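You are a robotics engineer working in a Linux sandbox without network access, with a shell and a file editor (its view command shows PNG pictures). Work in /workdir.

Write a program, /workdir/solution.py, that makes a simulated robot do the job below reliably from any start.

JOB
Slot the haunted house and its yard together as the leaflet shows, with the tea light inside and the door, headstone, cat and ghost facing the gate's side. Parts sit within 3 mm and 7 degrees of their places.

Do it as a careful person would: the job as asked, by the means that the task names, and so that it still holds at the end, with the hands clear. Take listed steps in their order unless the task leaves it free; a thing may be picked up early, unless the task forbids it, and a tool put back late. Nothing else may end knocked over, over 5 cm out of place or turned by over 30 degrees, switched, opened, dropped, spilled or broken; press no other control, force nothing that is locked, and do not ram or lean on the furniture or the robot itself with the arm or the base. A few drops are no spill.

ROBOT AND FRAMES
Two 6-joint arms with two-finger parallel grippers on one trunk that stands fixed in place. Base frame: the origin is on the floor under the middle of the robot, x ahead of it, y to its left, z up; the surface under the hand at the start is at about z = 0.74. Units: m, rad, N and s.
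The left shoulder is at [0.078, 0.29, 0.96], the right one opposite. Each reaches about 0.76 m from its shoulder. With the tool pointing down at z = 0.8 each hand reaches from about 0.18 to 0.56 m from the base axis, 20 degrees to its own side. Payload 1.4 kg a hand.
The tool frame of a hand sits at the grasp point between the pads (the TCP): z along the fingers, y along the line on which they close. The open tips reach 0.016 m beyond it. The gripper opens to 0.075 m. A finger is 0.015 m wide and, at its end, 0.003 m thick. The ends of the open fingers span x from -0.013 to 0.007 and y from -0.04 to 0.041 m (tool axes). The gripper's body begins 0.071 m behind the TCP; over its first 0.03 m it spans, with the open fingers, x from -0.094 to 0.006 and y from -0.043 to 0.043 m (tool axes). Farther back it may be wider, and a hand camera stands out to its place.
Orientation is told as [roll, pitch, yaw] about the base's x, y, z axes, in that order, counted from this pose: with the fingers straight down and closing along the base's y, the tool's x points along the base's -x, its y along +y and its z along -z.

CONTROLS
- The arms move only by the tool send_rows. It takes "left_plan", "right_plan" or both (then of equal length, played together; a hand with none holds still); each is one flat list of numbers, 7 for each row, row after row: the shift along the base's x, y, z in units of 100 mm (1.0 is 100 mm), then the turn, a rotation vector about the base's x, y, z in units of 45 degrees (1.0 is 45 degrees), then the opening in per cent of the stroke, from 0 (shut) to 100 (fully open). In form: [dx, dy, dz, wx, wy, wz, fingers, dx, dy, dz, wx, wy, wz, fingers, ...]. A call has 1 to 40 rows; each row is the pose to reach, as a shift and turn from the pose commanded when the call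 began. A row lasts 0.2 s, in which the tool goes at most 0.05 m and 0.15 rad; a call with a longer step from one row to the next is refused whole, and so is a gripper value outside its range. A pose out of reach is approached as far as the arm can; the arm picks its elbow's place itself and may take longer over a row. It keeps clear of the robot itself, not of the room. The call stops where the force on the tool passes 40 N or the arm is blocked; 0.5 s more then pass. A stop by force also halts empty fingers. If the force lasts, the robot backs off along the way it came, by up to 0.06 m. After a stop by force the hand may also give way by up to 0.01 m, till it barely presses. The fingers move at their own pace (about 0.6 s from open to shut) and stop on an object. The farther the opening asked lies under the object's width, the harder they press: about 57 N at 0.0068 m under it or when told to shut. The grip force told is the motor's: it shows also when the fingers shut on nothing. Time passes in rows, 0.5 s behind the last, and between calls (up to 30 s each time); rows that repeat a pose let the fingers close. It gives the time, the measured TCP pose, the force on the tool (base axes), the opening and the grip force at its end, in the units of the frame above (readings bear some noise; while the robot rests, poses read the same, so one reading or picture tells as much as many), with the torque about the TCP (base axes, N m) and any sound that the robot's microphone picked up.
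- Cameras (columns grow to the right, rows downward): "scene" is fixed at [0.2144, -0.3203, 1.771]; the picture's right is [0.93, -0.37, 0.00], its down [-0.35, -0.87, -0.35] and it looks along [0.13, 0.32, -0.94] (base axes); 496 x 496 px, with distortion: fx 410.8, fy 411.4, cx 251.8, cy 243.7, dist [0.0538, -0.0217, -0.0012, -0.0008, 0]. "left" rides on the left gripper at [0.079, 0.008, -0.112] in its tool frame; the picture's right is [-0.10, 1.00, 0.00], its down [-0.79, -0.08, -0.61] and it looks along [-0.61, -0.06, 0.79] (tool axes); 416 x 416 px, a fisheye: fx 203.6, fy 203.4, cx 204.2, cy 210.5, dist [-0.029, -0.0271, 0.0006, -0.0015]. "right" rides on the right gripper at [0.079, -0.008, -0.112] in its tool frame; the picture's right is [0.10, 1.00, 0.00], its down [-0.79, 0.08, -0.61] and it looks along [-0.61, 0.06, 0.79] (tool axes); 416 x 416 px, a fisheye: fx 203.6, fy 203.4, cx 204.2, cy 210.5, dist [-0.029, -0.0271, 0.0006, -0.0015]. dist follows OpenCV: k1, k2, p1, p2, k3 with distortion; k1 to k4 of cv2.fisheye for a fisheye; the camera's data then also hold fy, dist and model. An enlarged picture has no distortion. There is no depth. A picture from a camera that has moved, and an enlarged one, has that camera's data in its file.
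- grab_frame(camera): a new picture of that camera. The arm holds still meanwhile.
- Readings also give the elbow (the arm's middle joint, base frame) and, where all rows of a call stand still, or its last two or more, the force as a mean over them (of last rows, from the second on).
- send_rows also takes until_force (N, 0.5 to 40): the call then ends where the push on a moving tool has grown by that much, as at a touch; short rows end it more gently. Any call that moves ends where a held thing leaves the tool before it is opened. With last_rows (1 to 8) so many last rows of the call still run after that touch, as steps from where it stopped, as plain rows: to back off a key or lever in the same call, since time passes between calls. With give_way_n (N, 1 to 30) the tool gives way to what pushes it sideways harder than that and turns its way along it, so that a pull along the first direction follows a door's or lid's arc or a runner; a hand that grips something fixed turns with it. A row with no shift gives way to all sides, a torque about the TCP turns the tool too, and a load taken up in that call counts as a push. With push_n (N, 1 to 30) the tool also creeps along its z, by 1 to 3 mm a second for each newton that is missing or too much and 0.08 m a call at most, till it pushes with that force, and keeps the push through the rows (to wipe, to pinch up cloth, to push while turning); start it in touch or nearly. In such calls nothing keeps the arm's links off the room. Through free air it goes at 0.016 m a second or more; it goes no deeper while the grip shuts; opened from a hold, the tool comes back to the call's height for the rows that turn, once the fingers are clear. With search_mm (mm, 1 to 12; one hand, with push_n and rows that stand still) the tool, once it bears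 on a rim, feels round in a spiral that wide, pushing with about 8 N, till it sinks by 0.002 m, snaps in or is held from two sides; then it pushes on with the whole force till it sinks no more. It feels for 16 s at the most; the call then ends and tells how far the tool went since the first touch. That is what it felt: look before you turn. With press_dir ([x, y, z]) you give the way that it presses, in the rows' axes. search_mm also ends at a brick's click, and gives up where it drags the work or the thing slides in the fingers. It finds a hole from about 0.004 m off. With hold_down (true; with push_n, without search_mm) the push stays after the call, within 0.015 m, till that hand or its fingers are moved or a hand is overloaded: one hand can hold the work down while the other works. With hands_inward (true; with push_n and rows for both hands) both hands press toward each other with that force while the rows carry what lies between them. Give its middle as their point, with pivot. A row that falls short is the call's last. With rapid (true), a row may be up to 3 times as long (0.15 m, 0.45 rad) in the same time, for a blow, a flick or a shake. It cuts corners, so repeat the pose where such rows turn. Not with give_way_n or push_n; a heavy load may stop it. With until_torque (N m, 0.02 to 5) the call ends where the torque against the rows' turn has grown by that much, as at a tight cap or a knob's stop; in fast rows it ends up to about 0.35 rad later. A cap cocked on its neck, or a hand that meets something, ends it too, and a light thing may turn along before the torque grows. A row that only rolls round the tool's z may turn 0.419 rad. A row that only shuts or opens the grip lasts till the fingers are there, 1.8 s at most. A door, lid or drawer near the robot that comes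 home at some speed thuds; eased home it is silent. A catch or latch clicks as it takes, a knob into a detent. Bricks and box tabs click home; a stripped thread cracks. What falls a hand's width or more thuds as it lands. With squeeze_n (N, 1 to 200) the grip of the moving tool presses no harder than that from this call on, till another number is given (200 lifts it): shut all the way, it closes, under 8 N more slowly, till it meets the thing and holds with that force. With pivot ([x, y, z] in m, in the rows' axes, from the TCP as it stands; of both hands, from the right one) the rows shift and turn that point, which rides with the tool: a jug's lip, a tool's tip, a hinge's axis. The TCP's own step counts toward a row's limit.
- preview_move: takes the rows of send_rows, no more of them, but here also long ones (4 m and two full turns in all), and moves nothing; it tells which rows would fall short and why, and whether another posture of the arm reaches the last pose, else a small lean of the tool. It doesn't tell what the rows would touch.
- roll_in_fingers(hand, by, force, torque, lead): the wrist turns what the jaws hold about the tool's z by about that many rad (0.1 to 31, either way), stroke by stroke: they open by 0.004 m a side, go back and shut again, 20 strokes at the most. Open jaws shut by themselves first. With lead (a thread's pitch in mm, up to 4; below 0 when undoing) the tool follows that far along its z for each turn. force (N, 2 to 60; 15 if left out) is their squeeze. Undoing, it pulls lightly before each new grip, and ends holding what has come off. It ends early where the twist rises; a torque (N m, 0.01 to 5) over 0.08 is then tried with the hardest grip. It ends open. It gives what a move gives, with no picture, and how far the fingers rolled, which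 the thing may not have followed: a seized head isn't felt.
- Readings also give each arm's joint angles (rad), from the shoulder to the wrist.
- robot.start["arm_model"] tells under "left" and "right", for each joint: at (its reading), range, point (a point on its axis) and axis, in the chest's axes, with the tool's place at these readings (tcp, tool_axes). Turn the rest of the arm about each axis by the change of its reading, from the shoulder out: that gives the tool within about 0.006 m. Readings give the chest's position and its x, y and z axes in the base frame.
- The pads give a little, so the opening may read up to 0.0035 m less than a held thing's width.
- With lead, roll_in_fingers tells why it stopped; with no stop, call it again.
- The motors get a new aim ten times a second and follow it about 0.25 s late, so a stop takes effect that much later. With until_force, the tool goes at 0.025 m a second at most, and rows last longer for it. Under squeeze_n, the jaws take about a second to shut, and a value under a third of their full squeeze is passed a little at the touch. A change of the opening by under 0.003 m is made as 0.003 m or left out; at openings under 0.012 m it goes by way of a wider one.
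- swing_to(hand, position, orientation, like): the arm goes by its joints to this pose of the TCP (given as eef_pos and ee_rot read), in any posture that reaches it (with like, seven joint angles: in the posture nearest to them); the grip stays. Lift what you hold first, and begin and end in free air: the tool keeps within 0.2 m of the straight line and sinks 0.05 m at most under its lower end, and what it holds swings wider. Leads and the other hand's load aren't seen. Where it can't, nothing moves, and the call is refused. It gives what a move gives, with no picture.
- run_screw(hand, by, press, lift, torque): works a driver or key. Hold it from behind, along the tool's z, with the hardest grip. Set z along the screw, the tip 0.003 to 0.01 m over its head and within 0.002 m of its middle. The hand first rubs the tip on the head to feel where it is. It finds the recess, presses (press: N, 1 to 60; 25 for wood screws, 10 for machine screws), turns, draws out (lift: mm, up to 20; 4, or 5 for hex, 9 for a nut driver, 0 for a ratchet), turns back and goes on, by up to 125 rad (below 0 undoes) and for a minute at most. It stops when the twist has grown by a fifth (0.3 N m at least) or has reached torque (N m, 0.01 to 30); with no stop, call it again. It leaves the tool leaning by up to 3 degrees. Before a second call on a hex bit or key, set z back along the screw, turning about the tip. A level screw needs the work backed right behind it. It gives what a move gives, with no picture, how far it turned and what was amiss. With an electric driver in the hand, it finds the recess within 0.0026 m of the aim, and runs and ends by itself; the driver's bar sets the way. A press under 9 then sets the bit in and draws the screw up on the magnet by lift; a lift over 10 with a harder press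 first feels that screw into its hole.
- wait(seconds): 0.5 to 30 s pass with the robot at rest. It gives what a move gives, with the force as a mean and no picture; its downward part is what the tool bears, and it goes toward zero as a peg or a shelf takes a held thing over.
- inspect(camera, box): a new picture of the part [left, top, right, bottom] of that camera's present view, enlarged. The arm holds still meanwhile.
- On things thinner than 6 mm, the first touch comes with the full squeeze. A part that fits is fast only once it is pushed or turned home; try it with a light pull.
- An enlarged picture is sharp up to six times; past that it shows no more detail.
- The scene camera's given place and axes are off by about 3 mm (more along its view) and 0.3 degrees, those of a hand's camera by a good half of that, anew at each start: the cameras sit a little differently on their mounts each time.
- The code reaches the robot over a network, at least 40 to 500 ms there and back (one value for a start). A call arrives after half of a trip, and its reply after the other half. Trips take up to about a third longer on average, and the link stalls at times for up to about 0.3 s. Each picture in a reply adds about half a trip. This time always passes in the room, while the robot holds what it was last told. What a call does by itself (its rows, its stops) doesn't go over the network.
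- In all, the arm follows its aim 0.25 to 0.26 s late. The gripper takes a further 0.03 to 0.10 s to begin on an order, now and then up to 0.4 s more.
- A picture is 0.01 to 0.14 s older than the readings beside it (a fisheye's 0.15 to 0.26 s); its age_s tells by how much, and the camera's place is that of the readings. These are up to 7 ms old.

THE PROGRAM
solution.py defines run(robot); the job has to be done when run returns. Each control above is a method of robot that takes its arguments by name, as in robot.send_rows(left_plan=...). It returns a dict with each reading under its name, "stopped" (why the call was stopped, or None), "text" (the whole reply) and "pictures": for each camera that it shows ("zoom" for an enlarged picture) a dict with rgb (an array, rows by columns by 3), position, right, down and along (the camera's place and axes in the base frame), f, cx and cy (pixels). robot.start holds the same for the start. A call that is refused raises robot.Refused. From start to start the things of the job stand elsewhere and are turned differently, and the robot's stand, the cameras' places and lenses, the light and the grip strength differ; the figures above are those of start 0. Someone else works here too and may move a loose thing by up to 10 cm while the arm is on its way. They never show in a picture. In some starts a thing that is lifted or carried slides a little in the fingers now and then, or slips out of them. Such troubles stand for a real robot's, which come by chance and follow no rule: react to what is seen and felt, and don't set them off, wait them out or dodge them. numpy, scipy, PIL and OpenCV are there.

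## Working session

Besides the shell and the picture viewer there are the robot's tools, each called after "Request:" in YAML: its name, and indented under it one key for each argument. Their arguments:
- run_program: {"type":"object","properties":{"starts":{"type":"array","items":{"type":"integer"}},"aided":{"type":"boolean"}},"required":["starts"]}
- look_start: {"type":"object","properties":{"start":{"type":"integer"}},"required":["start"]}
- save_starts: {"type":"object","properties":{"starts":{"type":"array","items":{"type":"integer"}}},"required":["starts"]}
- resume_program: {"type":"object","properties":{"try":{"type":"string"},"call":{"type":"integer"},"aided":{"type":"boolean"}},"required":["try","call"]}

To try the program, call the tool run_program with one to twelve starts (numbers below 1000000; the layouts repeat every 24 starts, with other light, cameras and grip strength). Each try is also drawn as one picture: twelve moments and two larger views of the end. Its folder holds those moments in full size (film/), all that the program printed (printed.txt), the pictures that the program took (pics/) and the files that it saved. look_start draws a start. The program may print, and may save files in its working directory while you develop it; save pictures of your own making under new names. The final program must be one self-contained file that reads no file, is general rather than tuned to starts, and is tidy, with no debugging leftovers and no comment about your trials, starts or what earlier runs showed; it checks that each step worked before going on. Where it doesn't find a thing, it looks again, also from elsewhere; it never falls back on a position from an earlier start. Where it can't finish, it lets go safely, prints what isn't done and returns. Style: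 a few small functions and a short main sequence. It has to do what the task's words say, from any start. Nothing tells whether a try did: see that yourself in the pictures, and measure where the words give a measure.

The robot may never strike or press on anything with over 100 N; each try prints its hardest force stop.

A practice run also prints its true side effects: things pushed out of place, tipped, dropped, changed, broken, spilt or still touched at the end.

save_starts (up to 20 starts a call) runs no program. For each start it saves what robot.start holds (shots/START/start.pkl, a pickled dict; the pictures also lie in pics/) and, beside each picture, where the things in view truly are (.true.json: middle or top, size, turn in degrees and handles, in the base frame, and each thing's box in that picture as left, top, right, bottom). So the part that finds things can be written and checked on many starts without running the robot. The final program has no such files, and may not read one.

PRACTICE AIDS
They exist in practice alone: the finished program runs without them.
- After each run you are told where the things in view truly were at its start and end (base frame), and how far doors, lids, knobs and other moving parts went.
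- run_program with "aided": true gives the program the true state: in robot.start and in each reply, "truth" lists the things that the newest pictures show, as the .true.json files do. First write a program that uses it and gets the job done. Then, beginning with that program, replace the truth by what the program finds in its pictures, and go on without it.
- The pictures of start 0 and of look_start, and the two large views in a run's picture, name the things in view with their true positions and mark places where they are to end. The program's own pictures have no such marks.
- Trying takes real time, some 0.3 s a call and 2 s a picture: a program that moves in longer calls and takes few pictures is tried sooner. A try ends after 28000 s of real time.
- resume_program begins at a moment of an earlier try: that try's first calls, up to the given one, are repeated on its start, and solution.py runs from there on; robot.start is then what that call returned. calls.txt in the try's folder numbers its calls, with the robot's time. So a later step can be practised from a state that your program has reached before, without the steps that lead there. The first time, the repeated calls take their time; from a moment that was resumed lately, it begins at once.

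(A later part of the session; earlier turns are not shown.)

```bash
cd /workdir/dev; cat src/d_arm.py src/e_world.py
```

```text
# ---------------------------------------------------------------- the arms

DOWN = np.diag([-1.0, 1, -1])
LIMITS = np.array([[-2.583, 3.019], [-1.536, 2.059], [0.035, 3.054], [-1.536, 1.536], [0.035, 3.107], [-2.059, 2.059]])
FRICTION = np.array([6, 22, -18, 15, 9, 11]) * 1e-3  # how far each joint lags its command; signed to cancel at the tool
STIFFNESS = np.array([80, 80, 80, 10, 10, 10])  # N m per rad
STROKE = 75 * MM
FINGER = Solid([[(x, y, z) for z, back, thick in levels for x in (6.5, back) for y in (0, thick)] for levels in (
    [(16, -5, 3), (-5, -22, 7)], [(-5, -22, 7), (-30, -45, 14)], [(-30, -45, 14), (-52, -94, 22), (-68, -94, 22)])], 3)
OTHER_FINGER = Solid([piece * [1, -1, 1] for piece in FINGER.pieces], 3)
PALM = Solid([box((-95, 7), (-47, 47), (-68, -85)), box((-95, -15), (-29, 29), (-85, -200))], 5)
CAMERA = Solid([box((-14, 14), (-14, 14), (-27, 2)), box((-8, 8), (-6, 6), (-22, -4)) + box((-8, 8), (68, 86), (42, 60))], 4)
WRIST = Solid([box((-35, 78), (-36, 36), (-32, 35)), box((-35, 35), (-36, 36), (35, 110))], 8)
PLATFORM = Solid([box((-150, 162), (-440, 440), (825, 895))], 12)  # what the arms stand on, in the base frame
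WALLS = Solid([box((-500, 900), (585 * side, 900 * side), (0, 1500)) for side in (-1, 1)], 1000)
REST = np.array([-1.2, -0.35, 2.0, 1.49, np.pi / 2, 0])
FOREARM = Solid([box((-30, 245), (-35, 35), (20, 95))], 12)


def fingers(tool, opening):
    return [(FINGER, tool @ pose(Y * opening / 2)), (OTHER_FINGER, tool @ pose(-Y * opening / 2))]


def gripper(tool, opening):
    return [*fingers(tool, opening), (PALM, tool)]


def slack(q):
    """How far the joints are from their limits and the elbow from being straight."""
    return min((q - LIMITS[:, 0]).min(), (LIMITS[:, 1] - q).min(), (q[2] - 0.35) / 3)


def within_limits(q):
    return np.clip(q, LIMITS[:, 0] + [0, 0, 0.25, 0, 0, 0], LIMITS[:, 1])


def camera_pose(picture):
    return pose(picture["position"], np.array([picture["right"], picture["down"], picture["along"]]).T)


def enlarge(robot, name, lens, camera, points, least):
    """An enlarged picture that covers these points; lens is a plain picture of that camera."""
    local = apply(inv(camera), points)
    off_axis = np.arctan2(np.hypot(local[:, 0], local[:, 1]), local[:, 2])
    radius = np.minimum(off_axis, 0.95) if lens.get("model") == "fisheye" else np.tan(np.minimum(off_axis, 1.2))
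    size = len(lens["rgb"])
    pixels = np.clip(unit(local[:, :2]) * radius[:, None] * lens["f"] + [lens["cx"], lens["cy"]], 0, size)
    half = np.clip(np.ptp(pixels, axis=0).max() / 2 + 8, least, size / 2)
    middle = (pixels.min(0) + pixels.max(0)) / 2
    if name != "scene":  # the gripper fills the picture's lower half
        middle[1] = np.clip(lens["cy"] + 25 - half, pixels[:, 1].max() + 8 - half, middle[1])
    middle = np.clip(middle, half, size - half)
    return robot.inspect(camera=name, box=[int(v) for v in (*(middle - half), *(middle + half))])["pictures"]["zoom"]


class Arm:
    """One arm. It learns from its camera how far the hand truly lies from where the motors read it."""

    def __init__(self, robot, name):
        self.robot, self.name, self.side = robot, name, 1 if name == "left" else -1
        self.stand = np.eye(4)  # the robot's base in the job's frame
        self.lessons, self.weights = [], None
        self.lens = robot.start["pictures"][name]
        self.take(robot.start)
        self.mount = inv(self.frames(self.read)[-1]) @ camera_pose(self.lens)
        self.aim = self.sent = self.read
        self.sag, self.opening = np.zeros(6), STROKE
        self.part = self.grasp = None  # what it holds, and how
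        self.gripped = self.held = None  # that part's pose in the tool's frame: as it was gripped, and as last seen

    def frames(self, q):
        """The frames of the six joints and of the tool."""
        s, quarter = self.side, np.pi / 2
        links = [((0.06, 0.3 * s, 0.96), -s * q[0] * Z), ((0.02, 0, 0), q[1] * Y), ((0, 0, 0.264), (q[2] - quarter) * Y),
                 ((0.245, 0, 0.06), (q[3] - quarter) * Y), ((0, 0, -0.074), s * (q[4] - quarter) * X),
                 ((0, 0, 0), s * q[5] * Z), ((-0.044, 0, -0.1663), DOWN)]
        return list(itertools.accumulate([self.stand] + [pose(*link) for link in links], np.matmul))[1:]

    def joints_for(self, tool):
        """The joint angles that the motors read at this pose, or None out of reach."""
        tool = inv(self.stand) @ tool
        R = tool[:3, :3] @ DOWN
        wrist = tool[:3, 3] + R @ [0.044, 0, 0.1663] - [0.06, 0.3 * self.side, 0.96]
        heading = np.arctan2(wrist[1], wrist[0])
        R = rot(-heading * Z) @ R
        pitch = np.arctan2(R[0, 2], R[2, 2])
        out, up = np.hypot(*wrist[:2]) - 0.02 + 0.074 * np.sin(pitch), wrist[2] + 0.074 * np.cos(pitch)
        upper, lower = 0.264, np.hypot(0.245, 0.06)
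        cos = (out ** 2 + up ** 2 - upper ** 2 - lower ** 2) / (2 * upper * lower)
        if abs(cos) >= 1:
            return None
        shoulder = np.arctan2(out, up) - np.arctan2(lower * np.sqrt(1 - cos ** 2), upper + lower * cos)
        elbow = np.arccos(cos) + np.arctan2(0.06, 0.245)
        return np.array([-self.side * heading, shoulder, elbow, pitch - shoulder - elbow + np.pi,
                         np.pi / 2 - self.side * np.arcsin(R[1, 2]), self.side * np.arctan2(R[1, 0], R[1, 1])])

    # The hand's error is a Gaussian process: smooth errors of the joints, and fixed ones of the stand and the camera.

    def levers(self, q):
        """How errors of the joints, and of the stand and the camera's mount, move the tool."""
        *joints, tool = self.frames(q)
        senses = (-self.side, 1, 1, 1, self.side, self.side)
        axes = np.array([frame[:3, k] * sense for frame, k, sense in zip(joints, (2, 1, 1, 1, 0, 2), senses)])
        arms = tool[:3, 3] - np.array([frame[:3, 3] for frame in joints])
        fixed = np.zeros((6, 9))
        fixed[:3, :3], fixed[:3, 3:6], fixed[3:, 6:] = np.eye(3) * 6 * MM, tool[:3, :3] * 2 * MM, tool[:3, :3] * 0.005
        return np.c_[np.cross(axes, arms), axes].T, fixed, tool

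    @staticmethod
    def likeness(a, b):
        apart = ((a[..., None, :] - b) ** 2).sum(-1)
        return 0.03 ** 2 + 0.01 ** 2 * np.exp(-apart / 2) + 0.002 ** 2 * np.exp(-apart / 0.1)

    def learn(self, seen, doubt):
        joints, fixed, tool = self.levers(self.read)
        noise = doubt + joints @ joints.T * 0.001 ** 2
        self.lessons = self.lessons[-59:] + [(self.read, joints, fixed, gap(seen, tool), noise)]
        qs, joints, fixed, errors, noises = map(np.array, zip(*self.lessons))
        joints, fixed = joints.reshape(-1, 6), fixed.reshape(-1, 9)
        alike = joints @ joints.T * np.kron(self.likeness(qs, qs), np.ones((6, 6))) + fixed @ fixed.T
        inverse = inv(alike + block_diag(*noises))
        self.weights = qs, joints, fixed, inverse, inverse @ errors.ravel()

    def expected(self, q, with_doubt=False):
        """Where the tool truly is when the motors read q."""
        joints, fixed, tool = self.levers(q)
        doubt = joints @ joints.T * (self.likeness(q, q[None]) + 0.001 ** 2) + fixed @ fixed.T
        if self.weights:
            qs, all_joints, all_fixed, inverse, weights = self.weights
            alike = joints @ all_joints.T * np.repeat(self.likeness(q, qs), 6) + fixed @ all_fixed.T
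            tool = moved(tool, alike @ weights)
            doubt = doubt - alike @ inverse @ alike.T if with_doubt else None
        return (tool, doubt) if with_doubt else tool

    def solve(self, tool, margin=0.0):
        """The joint angles that truly put the tool at this pose, this far within their limits; else None."""
        nearer = pose(0.8 * tool[:3, 3] + 0.2 * apply(self.stand, np.array([0.06, 0.3 * self.side, 0.8])), tool[:3, :3])
        q = self.joints_for(tool)
        q = self.joints_for(nearer) if q is None else q
        for _ in range(2):
            if q is None or slack(q) < -0.25:
                return None
            q = self.joints_for(tool @ inv(self.expected(q)) @ self.frames(q)[-1])
        return q if q is not None and slack(q) > margin else None

    def along(self, tools):
        """The joint angles for a row of poses."""
        path = [self.solve(tool) for tool in tools]
        if any(q is None for q in path):
            raise Trouble("a pose is out of reach")
        return path

    def pressing(self, tool, point, force):
        """The joint angles to aim at, so that at this pose of the tool a point of it presses with this force."""
        q = self.along([tool])[0]
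        return q + self.levers(q)[0].T @ np.r_[force, np.cross(point - tool[:3, 3], force)] / STIFFNESS

    def bodies(self, q, opening):
        """The solids of hand, camera, wrist and forearm."""
        frames, tool = self.frames(q), self.expected(q)
        return [*gripper(tool, opening), (CAMERA, tool @ self.mount), (WRIST, tool @ inv(frames[6]) @ frames[4]),
                (FOREARM, frames[2])]

    def take(self, reply):
        """Notes a reply's readings."""
        R = Rotation.from_euler("xyz", reply[self.name + "_ee_rot"]).as_matrix() @ DOWN
        read = self.joints_for(self.stand @ pose(reply[self.name + "_eef_pos"], R))
        coarse = np.delete(reply[self.name + "_joint angles"], 2)
        self.read = read if read is not None and abs(read - coarse).max() < 0.01 else coarse
        self.width = reply[self.name + "_grip_width"]
        self.tool, self.doubt = self.expected(self.read, True)

    def play(self, path, opening=None, **options):
        """Sends joint angles as rows. Returns whether they ran to their end."""
        self.opening = self.opening if opening is None else opening
        for first in range(0, len(path), 40):
            start, rows = inv(self.stand) @ self.frames(self.sent)[-1], []
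            for q in path[first:first + 40]:
                step = gap(inv(self.stand) @ self.frames(within_limits(q + self.sag))[-1], start)
                rows += [*step[:3] * 10, *step[3:] * 4 / np.pi, 100 * self.opening / STROKE]
            reply = self.robot.send_rows(**{self.name + "_plan": [float(v) for v in rows]}, **options)
            self.aim, self.sent = q, within_limits(q + self.sag)
            self.take(reply)
            if reply["stopped"]:
                print(f"The {self.name} arm was stopped: {reply['stopped']}")
                self.aim = self.sent = self.read
                return False
        return True

    def between(self, a, b, pace):
        """Rows from a to b through the joints' space, the tool going at most pace a row."""
        way = [self.frames(a + (b - a) * share)[-1] for share in np.linspace(0, 1, 7)]
        longest = max(np.linalg.norm(gap(*pair).reshape(2, 3), axis=1) @ [1, 0.35] for pair in zip(way, way[1:]))
        count = max(1, int(np.ceil(6 * longest / pace)))
        return [a + (b - a) * (k + 1) / count for k in range(count)]

    def shaken(self, path, strength=1.0, fade=0):
        """The path with a slight tremble that keeps the joints from sticking, and some rows in which it fades."""
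        sizes = [strength] * len(path) + list(np.linspace(1.6 * strength, 0.4, fade))
        path = [*path, *[path[-1]] * fade]
        return [q + FRICTION * size * (-1) ** k for k, (q, size) in enumerate(zip(path, sizes))] + [path[-1]]

    def note_sag(self):
        """Once the arm has settled in free air, what it falls short of its aim is added to later commands."""
        self.sag = np.clip(self.sag + 0.6 * (self.aim - self.read), -0.02, 0.02)

    def picture(self, points, least):
        camera = self.tool @ self.mount
        screens = [(*body, 2.5 * MM) for body in gripper(self.tool, self.width)]
        return View(enlarge(self.robot, self.name, self.lens, camera, points, least), camera, screens)

    def has_hold(self):
        return self.width > MM and -4.5 * MM < self.width - self.grasp.width < 4 * MM

    def parked(self):
        return self.aim[0] < REST[0] + 0.01


# ---------------------------------------------------------------- the work as it stands

TABLE = -8 * MM
LEAFLET = [(x, y, z) for y in (-300, 300) for x, z in ((325, -8), (600, -8), (600, 300), (480, 300))]
ROOM = Solid([box((-200, 600), (-800, 800), (-40, -8)), LEAFLET], 1000)


def clearance(bodies, obstacles, enough):
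    """The least distance between two lists of bodies (roughly), counted up to enough."""
    least = enough
    for solid, T in bodies:
        centre = apply(T, solid.middle)
        for other, U in obstacles:
            if np.linalg.norm(centre - apply(U, other.middle)) < solid.radius + other.radius + least:
                M = inv(U) @ T
                least = min(least, other.nearest(apply(M, solid.points), least))
                if other.radius < 0.2:
                    least = min(least, solid.nearest(apply(inv(M), other.points), least))
    return least


class Work:
    """The robot, its cameras and what is known of every part."""

    def __init__(self, robot):
        self.robot = robot
        self.arms = [Arm(robot, "left"), Arm(robot, "right")]
        self.lens = robot.start["pictures"]["scene"]
        self.camera = camera_pose(self.lens)
        self.parts = make_kit()

    def bodies(self, *but):
        """The parts that stand or lie somewhere."""
        but = [*but, *[arm.part for arm in self.arms]]
        return [(part.solid, part.pose) for part in self.parts if part.pose is not None and part not in but]

    def screens(self, *but):
        """What may stand between a camera and a part: other parts, and the robot where it is parked."""
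        parked = [body for arm in self.arms if arm.parked() for body in arm.bodies(arm.aim, arm.opening)]
        return [*self.bodies(*but), *parked, (PLATFORM, self.arms[0].stand)]

    def obstacles(self, part=None, at_its_turn=False):
        """Everything but this part that an arm may hit: now, or once the parts before it are fitted."""
        fitted = self.parts[:self.parts.index(part)] if at_its_turn else []
        stand = self.arms[0].stand
        return [*self.bodies(part, *fitted), *[(other.solid, other.place) for other in fitted],
                (JIG, np.eye(4)), (ROOM, np.eye(4)), (PLATFORM, stand), (WALLS, stand)]

    def swing_aside(self, arm):
        """Folds the arm and turns it to the robot's side, out of the scene camera's way."""
        folded, aside = np.r_[arm.aim[0], REST[1:]], np.r_[-1.85, REST[1:]]
        if not arm.play(arm.between(arm.aim, folded, 0.04) + arm.between(folded, aside, 0.04)):
            raise Trouble("the arm was stopped on its way")

    def stand_aside(self):
        for arm in self.arms:
            if not arm.parked():
                self.travel(arm, REST, settle=False)
        for arm in self.arms:
            self.swing_aside(arm)

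    def scene(self, points):
        return View(enlarge(self.robot, "scene", self.lens, self.camera, points, 45), self.camera)

    def find_board(self):
        """Finds the green plate with the scene camera, and makes its frame the frame of all that follows."""
        view = self.scene(np.array(box((0.15, 0.7), (-0.3, 0.3), (0.76,))))
        xs, ys = np.meshgrid(np.arange(0.1, 0.8, 0.002), np.arange(-0.45, 0.45, 0.002), indexing="ij")
        ground = np.dstack([xs, ys, np.full_like(xs, 0.74 - TABLE + TOP * MM)])
        red, green, _ = np.log(view.colours(view.project(ground)) + 8).transpose(2, 0, 1)
        best = (-np.inf,)
        for turn in np.arange(-44, 45, 2):
            plate, around = (cv2.fillConvexPoly(np.zeros((181, 181), np.float32), np.int32(
                cv2.boxPoints(((90, 90), size, float(-turn)))), 1) for size in ((130, 90), (160, 120)))
            match = cv2.filter2D(green - red, -1, plate / plate.sum() - (around - plate) / (around - plate).sum())
            best = max(best, (match.max(), turn, match.argmax()))
        board = pose(ground.reshape(-1, 3)[best[2]] - Z * TOP * MM, Z * best[1] * DEG)
        doubt = spread((6, 6, 8), (0.4, 0.4, 2))
        for _ in range(2):
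            view = self.scene(apply(board, np.array(box((-0.14, 0.2), (-0.2, 0.34), (0,)))))
            racked = [(solid, board @ T, MM) for solid, T in self.bodies()]
            step, _, found = fit([Edges(view, [(JIG, board)], racked)], board[:3, 3], doubt)
            board = moved(board, step)
            if found > 0.45:
                break
        else:
            raise Trouble("the board is not to be seen")
        self.camera = inv(board) @ self.camera
        for arm in self.arms:
            arm.stand = inv(pose(board[:3, 3], Z * np.arctan2(board[1, 0], board[0, 0])))
            arm.tool, arm.doubt = arm.expected(arm.read, True)
        return found

    def locate(self, arm, points, least=80):
        """Takes a picture of these points with the arm's camera, and finds the hand's pose from the jig's edges."""
        view = arm.picture(points, least)
        others = [*view.screens, *[(*body, MM) for body in self.bodies()]]
        others += [(arm.part.solid, arm.tool @ arm.held, 2 * MM)] if arm.part else []
        pivot = arm.tool[:3, 3]
        step, told, found = fit([Edges(view, [(JIG, np.eye(4))], others)], pivot, arm.doubt * 2)
        if found > 0.45:
            motion = inv(motions_of(step[None], pivot)[0])
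            arm.tool = motion @ arm.tool
            arm.learn(arm.tool, inv(told + inv(arm.doubt) * 0.01))
            arm.doubt = inv(told + inv(arm.doubt))
            view.camera, view.screens = motion @ view.camera, [(solid, motion @ T, m) for solid, T, m in view.screens]
        view.found, view.step = found, step
        return view

    def first_looks(self, arm):
        """Learns the arm's errors roughly, well above the plate."""
        for turn, height in ((0.3, 0.16), (1.2, 0.13), (0.8, 0.15)):
            options = [arm.solve(pose([x, y * arm.side, height], rot(Y * -lean) @ rot(Z * -turn * arm.side) @ DOWN), 0.05)
                       for lean in (0.2, 0.4) for x, y in ((0, 0.04), (-0.04, 0.08), (-0.08, 0.12))]
            self.travel(arm, next(q for q in options if q is not None))
            self.locate(arm, np.array(box((-0.13, 0.1), (-0.14, 0.2), (0,))))

    def see(self, view, part, T, doubt):
        """A part's pose in a picture, given a guess and its middle's covariance, and the share of its edges found."""
        others = [*view.screens, *[(*body, 0.5 * MM) for body in self.bodies(part)], (JIG, np.eye(4), -0.5 * MM)]
        pivot = part.middle(T)
        step, told, found = fit([Edges(view, [(part.solid, T)], others)], pivot, doubt)
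        return motions_of(step[None], pivot)[0] @ T, found

    def viewpoints(self, part, T, wish=None, distances=(0.21, 0.27, 0.35)):
        """Poses from which a hand's camera sees the part well, the best first, as (arm, joint angles, direction)."""
        target, points, options = apply(T, part.solid.middle), apply(T, part.solid.points[::9]), []
        obstacles, screens = [*self.obstacles(part), (part.solid, T)], self.bodies(part)
        line = rot(Y * -0.3) @ Z
        for arm, heading, lean, distance in itertools.product(
                self.arms, np.arange(-120, 121, 30) * DEG, (0, 0.4, 0.8, 1.15), distances):
            R = rot(Z * heading) @ rot(Y * -lean) @ DOWN
            q = arm.solve(pose(target - R @ (arm.mount[:3, 3] + line * distance), R), 0.06)
            if q is not None:
                way, eye = R @ line, target - R @ line * distance
                cost = 6 * distance + 0.5 * arm.parked() + 0.2 * abs(q - arm.aim).max()
                cost += 2 * np.linalg.norm(way - wish) if wish is not None else 2 * abs(way[2] + 0.7)
                cost += 4 * np.any([solid.hides(apply(inv(U), eye), apply(inv(U), points), 0) for solid, U in screens], 0).mean()
                options.append((cost, arm, q, way))
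        for _, arm, q, way in sorted(options, key=lambda option: option[0]):
            if clearance(arm.bodies(q, arm.opening), obstacles, 0.03) > 0.022:
                yield arm, q, way

    def sides(self, part, T):
        """Brings a hand's camera to the best view of a part and then to one from another side; yields the arm."""
        tried = []
        for arm, q, way in self.viewpoints(part, T):
            if all(way @ other < 0.85 for other in tried):
                self.travel(arm, q)
                yield arm
                tried.append(way)
                if len(tried) == 2:
                    return

    def room(self, arm, q, opening, obstacles, enough):
        """How much room the arm and what it holds have at these joint angles."""
        bodies = arm.bodies(q, opening)
        return clearance(bodies + ([(arm.part.solid, bodies[2][1] @ arm.held)] if arm.part else []), obstacles, enough)

    def travel(self, arm, goal, opening=None, settle=True):
        """Goes through free air to these joint angles, after the other arm has made way."""
        other = self.arms[1 - self.arms.index(arm)]
        if goal is not REST and not other.parked():
            self.travel(other, REST, settle=False)
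        if arm.parked():
            arm.play(arm.between(arm.aim, REST, 0.04))
        opening = arm.opening if opening is None else opening
        obstacles, width = self.obstacles(), max(opening, arm.width)
        ends = [self.room(arm, q, width, obstacles, 0.02) for q in (arm.aim, goal)]

        def free(path, most):
            tools = np.array([arm.frames(q)[-1][:3, 3] for q in (arm.aim, *path)])
            gone = np.cumsum(np.linalg.norm(np.diff(tools, axis=0), axis=1))
            needed = np.minimum(np.minimum(ends[0] + 0.25 * gone, ends[1] + 0.25 * (gone[-1] - gone)) - 2 * MM, most)
            return all(self.room(arm, path[k], width, obstacles, 0.02) > needed[k]
                       for k in np.random.default_rng(0).permutation(len(path)))

        for most, corners in itertools.product((0.018, 0.009, 0.004), self.ways(arm, goal)):
            legs = list(zip([arm.aim, *corners], [*corners, goal]))
            if free([q for leg in legs for q in arm.between(*leg, 0.015)], most):
                path = [q for leg in legs for q in [*arm.between(*leg, 0.042), leg[1]]]
                if not arm.play(path + (arm.shaken([goal], fade=10) if settle else []), opening):
                    raise Trouble("the arm was stopped on its way")
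                return arm.note_sag() if settle else None
        raise Trouble("there is no free way")

    @staticmethod
    def ways(arm, goal):
        """Lists of corners for a way to the goal, the simplest first."""
        def lifted(q, height):
            for share in (0, 0.3, 0.6):
                above = arm.solve(raised(arm.expected(q), height * (1 - share)), 0.02)
                if above is not None:
                    return above - [0, 2.2 * height * share, 0, 0, 0, 0]
            return q - [0, 2.2 * height, 0, 0, 0, 0]

        yield []
        for a, b in sorted(itertools.product((0, 0.03, 0.06, 0.1, 0.14), repeat=2), key=sum)[1:]:
            yield [lifted(q, height) for q, height in ((arm.aim, a), (goal, b)) if height]
        for height, pull in itertools.product((0.03, 0.07, 0.12), (0.5, 1)):
            corners = [lifted(q, height) for q in (arm.aim, goal)]
            yield [corners[0], *[q + pull * (REST - q) * [0, 1, 1, 1, 1, 1] for q in corners], corners[1]]
```

```bash
cd /workdir/dev; cat src/f_find.py src/g_plan.py
```

```text
# ---------------------------------------------------------------- finding loose parts

GROUND = np.dstack(np.meshgrid(np.arange(-0.176, 0.36, 0.002), np.arange(-0.6, 0.6, 0.002), [0.0], indexing="ij"))
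LOOKOUTS = [(-80, -240, 0), (-90, 0, 0), (130, -260, 0), (40, -400, 0), (200, -40, 0), (-40, 220, 0), (180, 200, 0)]
GROUND_TONES = np.array([(0.2, 0.23, 0.28), (0.355, 0.155, 0.07), (0, 0, 0)])  # of table, board and plate


def storey(points):
    """0 over the table, 1 over the board and 2 over the plate."""
    x, y = points[..., 0] / MM, points[..., 1] / MM
    return ((abs(x - 35) < 165) & (abs(y) < 330)).astype(int) + ((abs(x) < 90) & (abs(y) < 130))


def ground_height(points):
    return np.array([TABLE, 0, TOP * MM])[storey(points)]


def tones(rgb):
    """Redness, blueness and brightness, as logarithms."""
    red, green, blue = np.moveaxis(np.log(rgb + 8), -1, 0)
    return np.stack([red - green, blue - green, (red + green + blue) / 3], -1)


def colour_cast(view):
    """What the camera and the light add to every tone, judged by the ground."""
    points = GROUND[12:-20:5, ::5].reshape(-1, 3)
    points = points[view.holds(points)]
    for solid, T, margin in view.screens:
        points = points[~solid.hides(apply(inv(T), view.camera[:3, 3]), apply(inv(T), points), margin)]
    return np.median(tones(view.colours(view.project(points)[None])[0]) - GROUND_TONES[storey(points)], 0)


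def hidden(work, view, part):
    """The pixels that are taken by other parts or by the robot."""
    return view.silhouette([body[:2] for body in view.screens] + work.bodies(part) if view.screens else work.screens(part))


def resemblance(view, cast, part):
    """How much each pixel looks like the part, and unlike the ground."""
    shades = tones(view.rgb) - cast

    def like(tone, leeway):
        return 1 / (1 + (((shades - np.float32(tone)) ** 2) @ np.float32(leeway) ** -2 / 2.5) ** 2)

    ground = np.max([like(tone, (0.04, 0.06, 0.35)) for tone in GROUND_TONES], 0)
    return np.float32(like(part.tone, (0.13, 0.2, 0.45)) * (1 - ground))


def blobs(view, like, part):
    """Places where something of the part's colour and size may lie, the likeliest first."""
    ground = GROUND + Z * np.sort(part.solid.reach)[0]
    like = cv2.remap(like, np.float32(view.project(ground)), None, cv2.INTER_LINEAR)
    nearness = np.clip((0.33 - ground[..., 0]) / 0.12, 0.15, 1)  # the leaflet stands behind, and has every colour
    size = max(np.sort(part.solid.reach)[:2].mean() / 0.002 * 0.7, 4)
    match = (cv2.GaussianBlur(like, (0, 0), size) - cv2.GaussianBlur(like, (0, 0), 2.5 * size)) * nearness
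    for _ in range(5):
        best = np.unravel_index(match.argmax(), match.shape)
        if match[best] > 0.04:
            yield ground[best]
        cv2.circle(match, (int(best[1]), int(best[0])), int(part.solid.radius / 0.003) + 5, 0, -1)


def slid(T, middle, eye, ray, lift):
    """The pose shifted so that a point of it lies on this ray from the eye, higher by lift."""
    return pose(eye + ray * (middle[2] + lift - eye[2]) / ray[2] - middle) @ T


def guesses(view, like, part, place):
    """Each way of resting and each heading, shifted to where its outline covers most of the part's colour."""
    eye = view.camera[:3, 3]
    scale = min(1, 16 * np.linalg.norm(place - eye) / view.focal / part.solid.radius)
    gain = np.pad(cv2.resize(like - 0.3, (round(view.size * scale),) * 2, interpolation=cv2.INTER_AREA), 14, "edge")
    for tilt in part.tilts:
        for heading in np.arange(0, 360 if tilt else 360 / part.alike, 30 if part.alike == 12 else 15):
            T = pose(place * [1, 1, 0], Z * heading * DEG) @ part.solid.resting(Y * tilt * DEG)
            _, score, _, shift = cv2.minMaxLoc(cv2.matchTemplate(gain, view.silhouette([(part.solid, T)], scale), cv2.TM_CCORR))
            middle = apply(T, part.solid.middle)
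            ray = view.rays(view.project(middle[None]) + (np.array(shift) - 14) / scale)[0]
            for height in (TABLE, 0, TOP * MM):
                U = slid(T, middle, eye, ray, height)
                below = ground_height(apply(U, part.solid.middle) + np.array(box((-4, 4), (-4, 4), (0,))) * MM)
                if height in below:
                    yield score, U


def resting_doubt(part, T, size=1.0):
    """How far a part that seems to rest so may be off: little in height and tilt where it stands on level ground."""
    corners = part.outline(T)
    feet = corners[corners[:, 2] < corners[:, 2].min() + 2 * MM]
    level = np.ptp(storey(feet[:, None] + np.array(box((-5, 5), (-5, 5), (0,))) * MM)) == 0
    if T[2, 2] < 0.9 or not (level or part.solid is not ROOF):
        return spread((4, 4, 4), (7, 7, 10)) * size ** 2
    return spread((4 * size, 4 * size, 0.6 if level else 4 * size), (0.4, 0.4, 8 * size if part.alike < 12 else 0.3))


def identify(work, view, cast, part, place):
    """The part's best pose near a place in this picture, as (score, pose)."""
    like, covered = resemblance(view, cast, part), hidden(work, view, part)
    options = sorted(guesses(view, np.where(covered > 0, np.minimum(like, 0.3), like), part, place), key=lambda o: -o[0])
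    nudges = motions_of(np.array(list(itertools.product(*[(-2 * MM, 0, 2 * MM)] * 2, *[(0,)] * 4))), place)

    def edge_score(T):
        edges = Edges(view, [(part.solid, T)])
        return edges.scores(nudges, 6).max() / (len(edges.points) + 10) if len(edges.points) > 5 else -1

    options = sorted([T for score, T in options[:40] if score > 0.6 * options[0][0]], key=edge_score, reverse=True)
    options = options[:4] + [T for T in options[4:] if T[2, 2] > 0.9][:1] + [part.pose] * (part.pose is not None)
    best = (0, None)
    for T in options:
        T, found = work.see(view, part, T, resting_doubt(part, T))
        mask = view.silhouette([(part.solid, T)])
        shown = (like * mask * (1 - covered)).sum() / (mask.sum() + 1)
        best = max(best, (found * min(1, shown / 0.4) * (1 if T[2, 2] > 0.9 else 0.93), T), key=lambda b: b[0])
    return best


def spot(work, part, overview, look):
    """Seeks the part in an overview and in closer pictures, which look(points) takes. Returns whether it was found."""
    cast, best = colour_cast(overview), (0, None)
    covered = cv2.dilate(hidden(work, overview, part), np.ones((3, 3)))
    expected = [] if part.pose is None else [part.middle(part.pose)]
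    for place in [*expected, *blobs(overview, resemblance(overview, cast, part) * (1 - covered), part)]:
        view = look(place + np.array(box(*[(-1, 1)] * 2, (0,))) * (part.solid.radius + 0.02))
        result = identify(work, view, cast, part, place)
        trace("spot", view, part=part.name, T=result[1], score=result[0], at=place / MM)
        best = max(best, result, key=lambda b: b[0])
        if best[0] > 0.66:
            break
    if best[0] > 0.52:
        part.pose, part.slot = best[1], None
    return best[0] > 0.52


def spot_with(work, arm, part, place):
    """Seeks the part about a place with a hand's camera."""
    overview = work.locate(arm, place[None], 125)
    trace("wide", overview)
    part.examined = spot(work, part, overview, lambda points: arm.picture(points, 36))
    return part.examined


def examine(work, part):
    """Looks from near at a part that was seen from afar, and from another side if need be."""
    if not any(spot_with(work, arm, part, part.middle(part.pose)) for arm in work.sides(part, part.pose)):
        part.pose = None
        raise Trouble(f"the {part.name} is not where it seemed to be")


def spot_from_afar(work, parts):
    """Seeks parts with the scene camera, the largest first."""
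    work.stand_aside()
    overview = work.scene(np.array(box((-0.17, 0.3), (-0.5, 0.36), (0,))))
    trace("overview", overview)
    for part in sorted(parts, key=lambda part: -part.solid.radius):
        spot(work, part, overview, work.scene)


def search_with_hands(work, parts):
    """Seeks the parts that are still missing with the hands' cameras, from above one place after another."""
    for place in np.array(LOOKOUTS) * MM:
        for part in [part for part in parts if part.pose is None]:
            for arm, q, _ in itertools.islice(work.viewpoints(part, pose(place), np.array([0.4, 0, -0.9]), (0.3, 0.35)), 1):
                work.travel(arm, q)
                spot_with(work, arm, part, place)


# ---------------------------------------------------------------- planning

Move = collections.namedtuple("Move", "cost arm grasp start goal")
NO_MOVE = Move(np.inf, None, None, None, None)
EASY = 6.5  # a move that costs less needs no detour


def backed(tool, distance):
    return tool @ pose(-Z * distance)


def approach_length(solid, grasp):
    """How far the open hand has to draw back to be clear of the part."""
    for distance in np.arange(0.03, 0.1, 0.01):
        if clearance(fingers(backed(grasp.tool, distance), 0), [(solid, np.eye(4))], 0.02) > 0.011:
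            break
    return distance


def release_opening(grasp):
    return min(grasp.width + 0.009, STROKE)


def leeway(bodies, obstacles, enough):
    """An arm's clearance, given that its fingertips may come close to the ground."""
    ground = [(solid, raised(T, -4.5 * MM) if solid in (JIG, ROOM) else T) for solid, T in obstacles]
    return clearance(bodies[2:], obstacles, clearance(bodies[:2], ground, enough))


class Stop:
    """Poses, any one of which will do, at which a part is taken up or set down; it is lifted by rise (mm) there."""

    def __init__(self, part, poses, obstacles, rise, taking):
        self.part, self.poses, self.obstacles, self.rise, self.taking = part, poses, obstacles, rise, taking
        self.leaning, self.known = [], {}  # a pinch can lean a part that stands in a rack toward the robot

    def rate(self, arm, grasp, T):
        """What it costs to hold the part so, to come or go, and to lift it; infinite if that is impossible."""
        tool, opening = T @ grasp.tool, grasp.opening if self.taking else release_opening(grasp)
        room, least_slack = clearance(gripper(grasp.tool, opening)[2:], [(self.part.solid, np.eye(4))], 0.012), 1
        for on_the_way in (tool, raised(tool, self.rise * MM), backed(tool, 0.05)):
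            q = arm.solve(on_the_way, 0.03)
            room = 0 if q is None else leeway(arm.bodies(q, opening), self.obstacles, room)
            if room < 1.5 * MM:
                return np.inf
            least_slack = min(least_slack, slack(q))
        return (0.012 / room - 1) * 0.8 + max(0, 0.25 - least_slack) * 8

    def best(self, arm, grasp):
        """The least cost of a grasp here, and the pose that has it."""
        key = arm.name, id(grasp)
            best, options = (np.inf, None), []
            for cost, T in [(0, T) for T in self.poses] + [(0.6, T) for T in self.leaning if grasp.flat]:
                q = arm.joints_for(backed(T @ grasp.tool, 0.02)) if T[2] @ grasp.tool[:, 2] < -0.25 else None
                if q is not None and slack(q) > -0.1:
                    options.append((cost + 0.1 * abs(q[5]), T))
            for cost, T in sorted(options, key=lambda option: option[0]):
                if cost < best[0]:
                    best = min(best, (cost + self.rate(arm, grasp, T), T), key=lambda rated: rated[0])
            self.known[key] = best


def source(part, obstacles, T=None):
    """Where a part is taken up, now or from a station T."""
    T = part.pose if T is None else T
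    stop = Stop(part, part.turns(T), obstacles, part.rise + 8 if part.at_home(T) else 22, True)
    if part.rack and T[2, 2] > 0.97 and T[2, 3] < 2 * MM:
        stop.leaning = part.turns(about(T[:3, 3] + Z * 4 * MM, Y * (-6 * DEG - np.arcsin(T[0, 2]))) @ T)
    return stop


def target(work, part):
    return Stop(part, part.turns(part.place), work.obstacles(part, True), part.rise + 9, False)


def best_move(work, first, second, limit=np.inf):
    """The best way to carry a part from one stop to the other that costs less than limit."""
    best, part = NO_MOVE, first.part
    for grasp, arm in itertools.product(part.grasps, work.arms):
        cost = grasp.cost + 0.2 * arm.parked()
        cost += 2 * sum(move.arm is arm and abs(move.grasp.tool - grasp.tool).max() < 0.25 for move in part.failed)
        for stop in sorted((first, second), key=lambda stop: -len(stop.known)):
            cost += stop.best(arm, grasp)[0] if cost < limit else 0
        if cost < limit:
            best, limit = Move(cost, arm, grasp, first.best(arm, grasp)[1], second.best(arm, grasp)[1]), cost
    return best


def stations(work, part, tilt=0):
    """Poses at which a part may be put down for a while, the freest first: in a slot if it is flat, else on the board."""
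    if part.rack:
        base = np.ptp(part.solid.corners[part.solid.corners[:, 2] < TAB * MM / 2, 1])
        spots = [pose([other.rack[0] * MM, other.rack[1] * MM, 0]) for other in work.parts if other.rack]
        spots += [other.place @ pose(Y * np.sign(other.place[1, 3]) * (other.foot[1] * MM - base - 0.008) / 2)
                  for other in work.parts[-2:] if base < other.foot[1] * MM - 0.008]
        turns = [pose(turn=Z * np.pi * k) for k in range(2 // part.alike)]
    else:
        spots = [pose([x * MM, y * MM, 0]) for x in range(-80, 141, 55) for y in (-185, -235, -285, 200)]
        turns = [pose(turn=Z * heading * DEG) @ part.solid.resting(Y * tilt * DEG)
                 for heading in np.arange(0, 360 if tilt else 360 / part.alike, 30)]
    around = [*work.obstacles(part), *work.obstacles(part, True)]
    around = [body for body in around if body[0] not in (JIG, ROOM)]
    found = [(clearance([(part.solid, spot @ turn)], around, 0.09), spot @ turn) for spot in spots for turn in turns]
    return [T for room, T in sorted(found, key=lambda option: -option[0])
            if room > 0.022 and (part.rack or clearance([(part.solid, raised(T, 3 * MM))], [(JIG, np.eye(4))], 0.01) > 2 * MM)]


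def blocks(work, part, T):
    """Whether the part, put down at T, would be in the way of one that is fitted before it."""
    def possible(other):
        start = source(other, work.obstacles(other, True))
        return best_move(work, start, target(work, other), EASY).arm is not None

    earlier = [other for other in work.parts[:work.parts.index(part)] if not other.done and other.pose is not None]
    now, part.pose = part.pose, T
    hindered = [other for other in earlier if not possible(other)]
    part.pose = now
    return any(map(possible, hindered))


def detour(work, part, limit):
    """The first of two moves, by way of a station, that together cost less than limit."""
    here, there = source(part, work.obstacles(part)), target(work, part)
    least = best_move(work, here, here).cost / 2
    best = NO_MOVE
    for tilt in (0, 90) if part.pose[2, 2] < 0.7 and not part.rack else (0,):
        for count, T in enumerate(stations(work, part, tilt) if least < limit and best.arm is None else []):
            if best.arm and (count > 12 or best.cost < 2 * least + 1.5):
                break
            first = best_move(work, here, Stop(part, part.turns(T), here.obstacles, 20, False), limit)
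            if first.arm:
                second = best_move(work, source(part, there.obstacles, T), there, limit - first.cost)
                if second.arm and not blocks(work, part, T):
                    best = first._replace(cost=first.cost + second.cost)
                    limit = best.cost
    return best


def plan(work, part):
    """The next move for a part: to its place where that will be easy at its turn, else to a station if that is better."""
    direct = best_move(work, source(part, work.obstacles(part, True)), target(work, part))
    if direct.cost < EASY:
        return direct
    return min(direct, detour(work, part, direct.cost), key=lambda move: move.cost)


def in_the_way(work, part):
    """The fewest unfitted neighbours without which the part could be taken."""
    others = [other for other in work.parts if other is not part and not other.done and other.pose is not None]
    others = sorted(others, key=lambda other: np.linalg.norm(gap(other.pose, part.pose)[:2]))[:4]
    for some in [some for count in (0, 1, 2) for some in itertools.combinations(others, count)]:
        gone = [other.pose for other in some]
        here = source(part, [body for body in work.obstacles(part) if not any(body[1] is T for T in gone)])
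        if best_move(work, here, here, 22).arm:
            return some
    return ()
```

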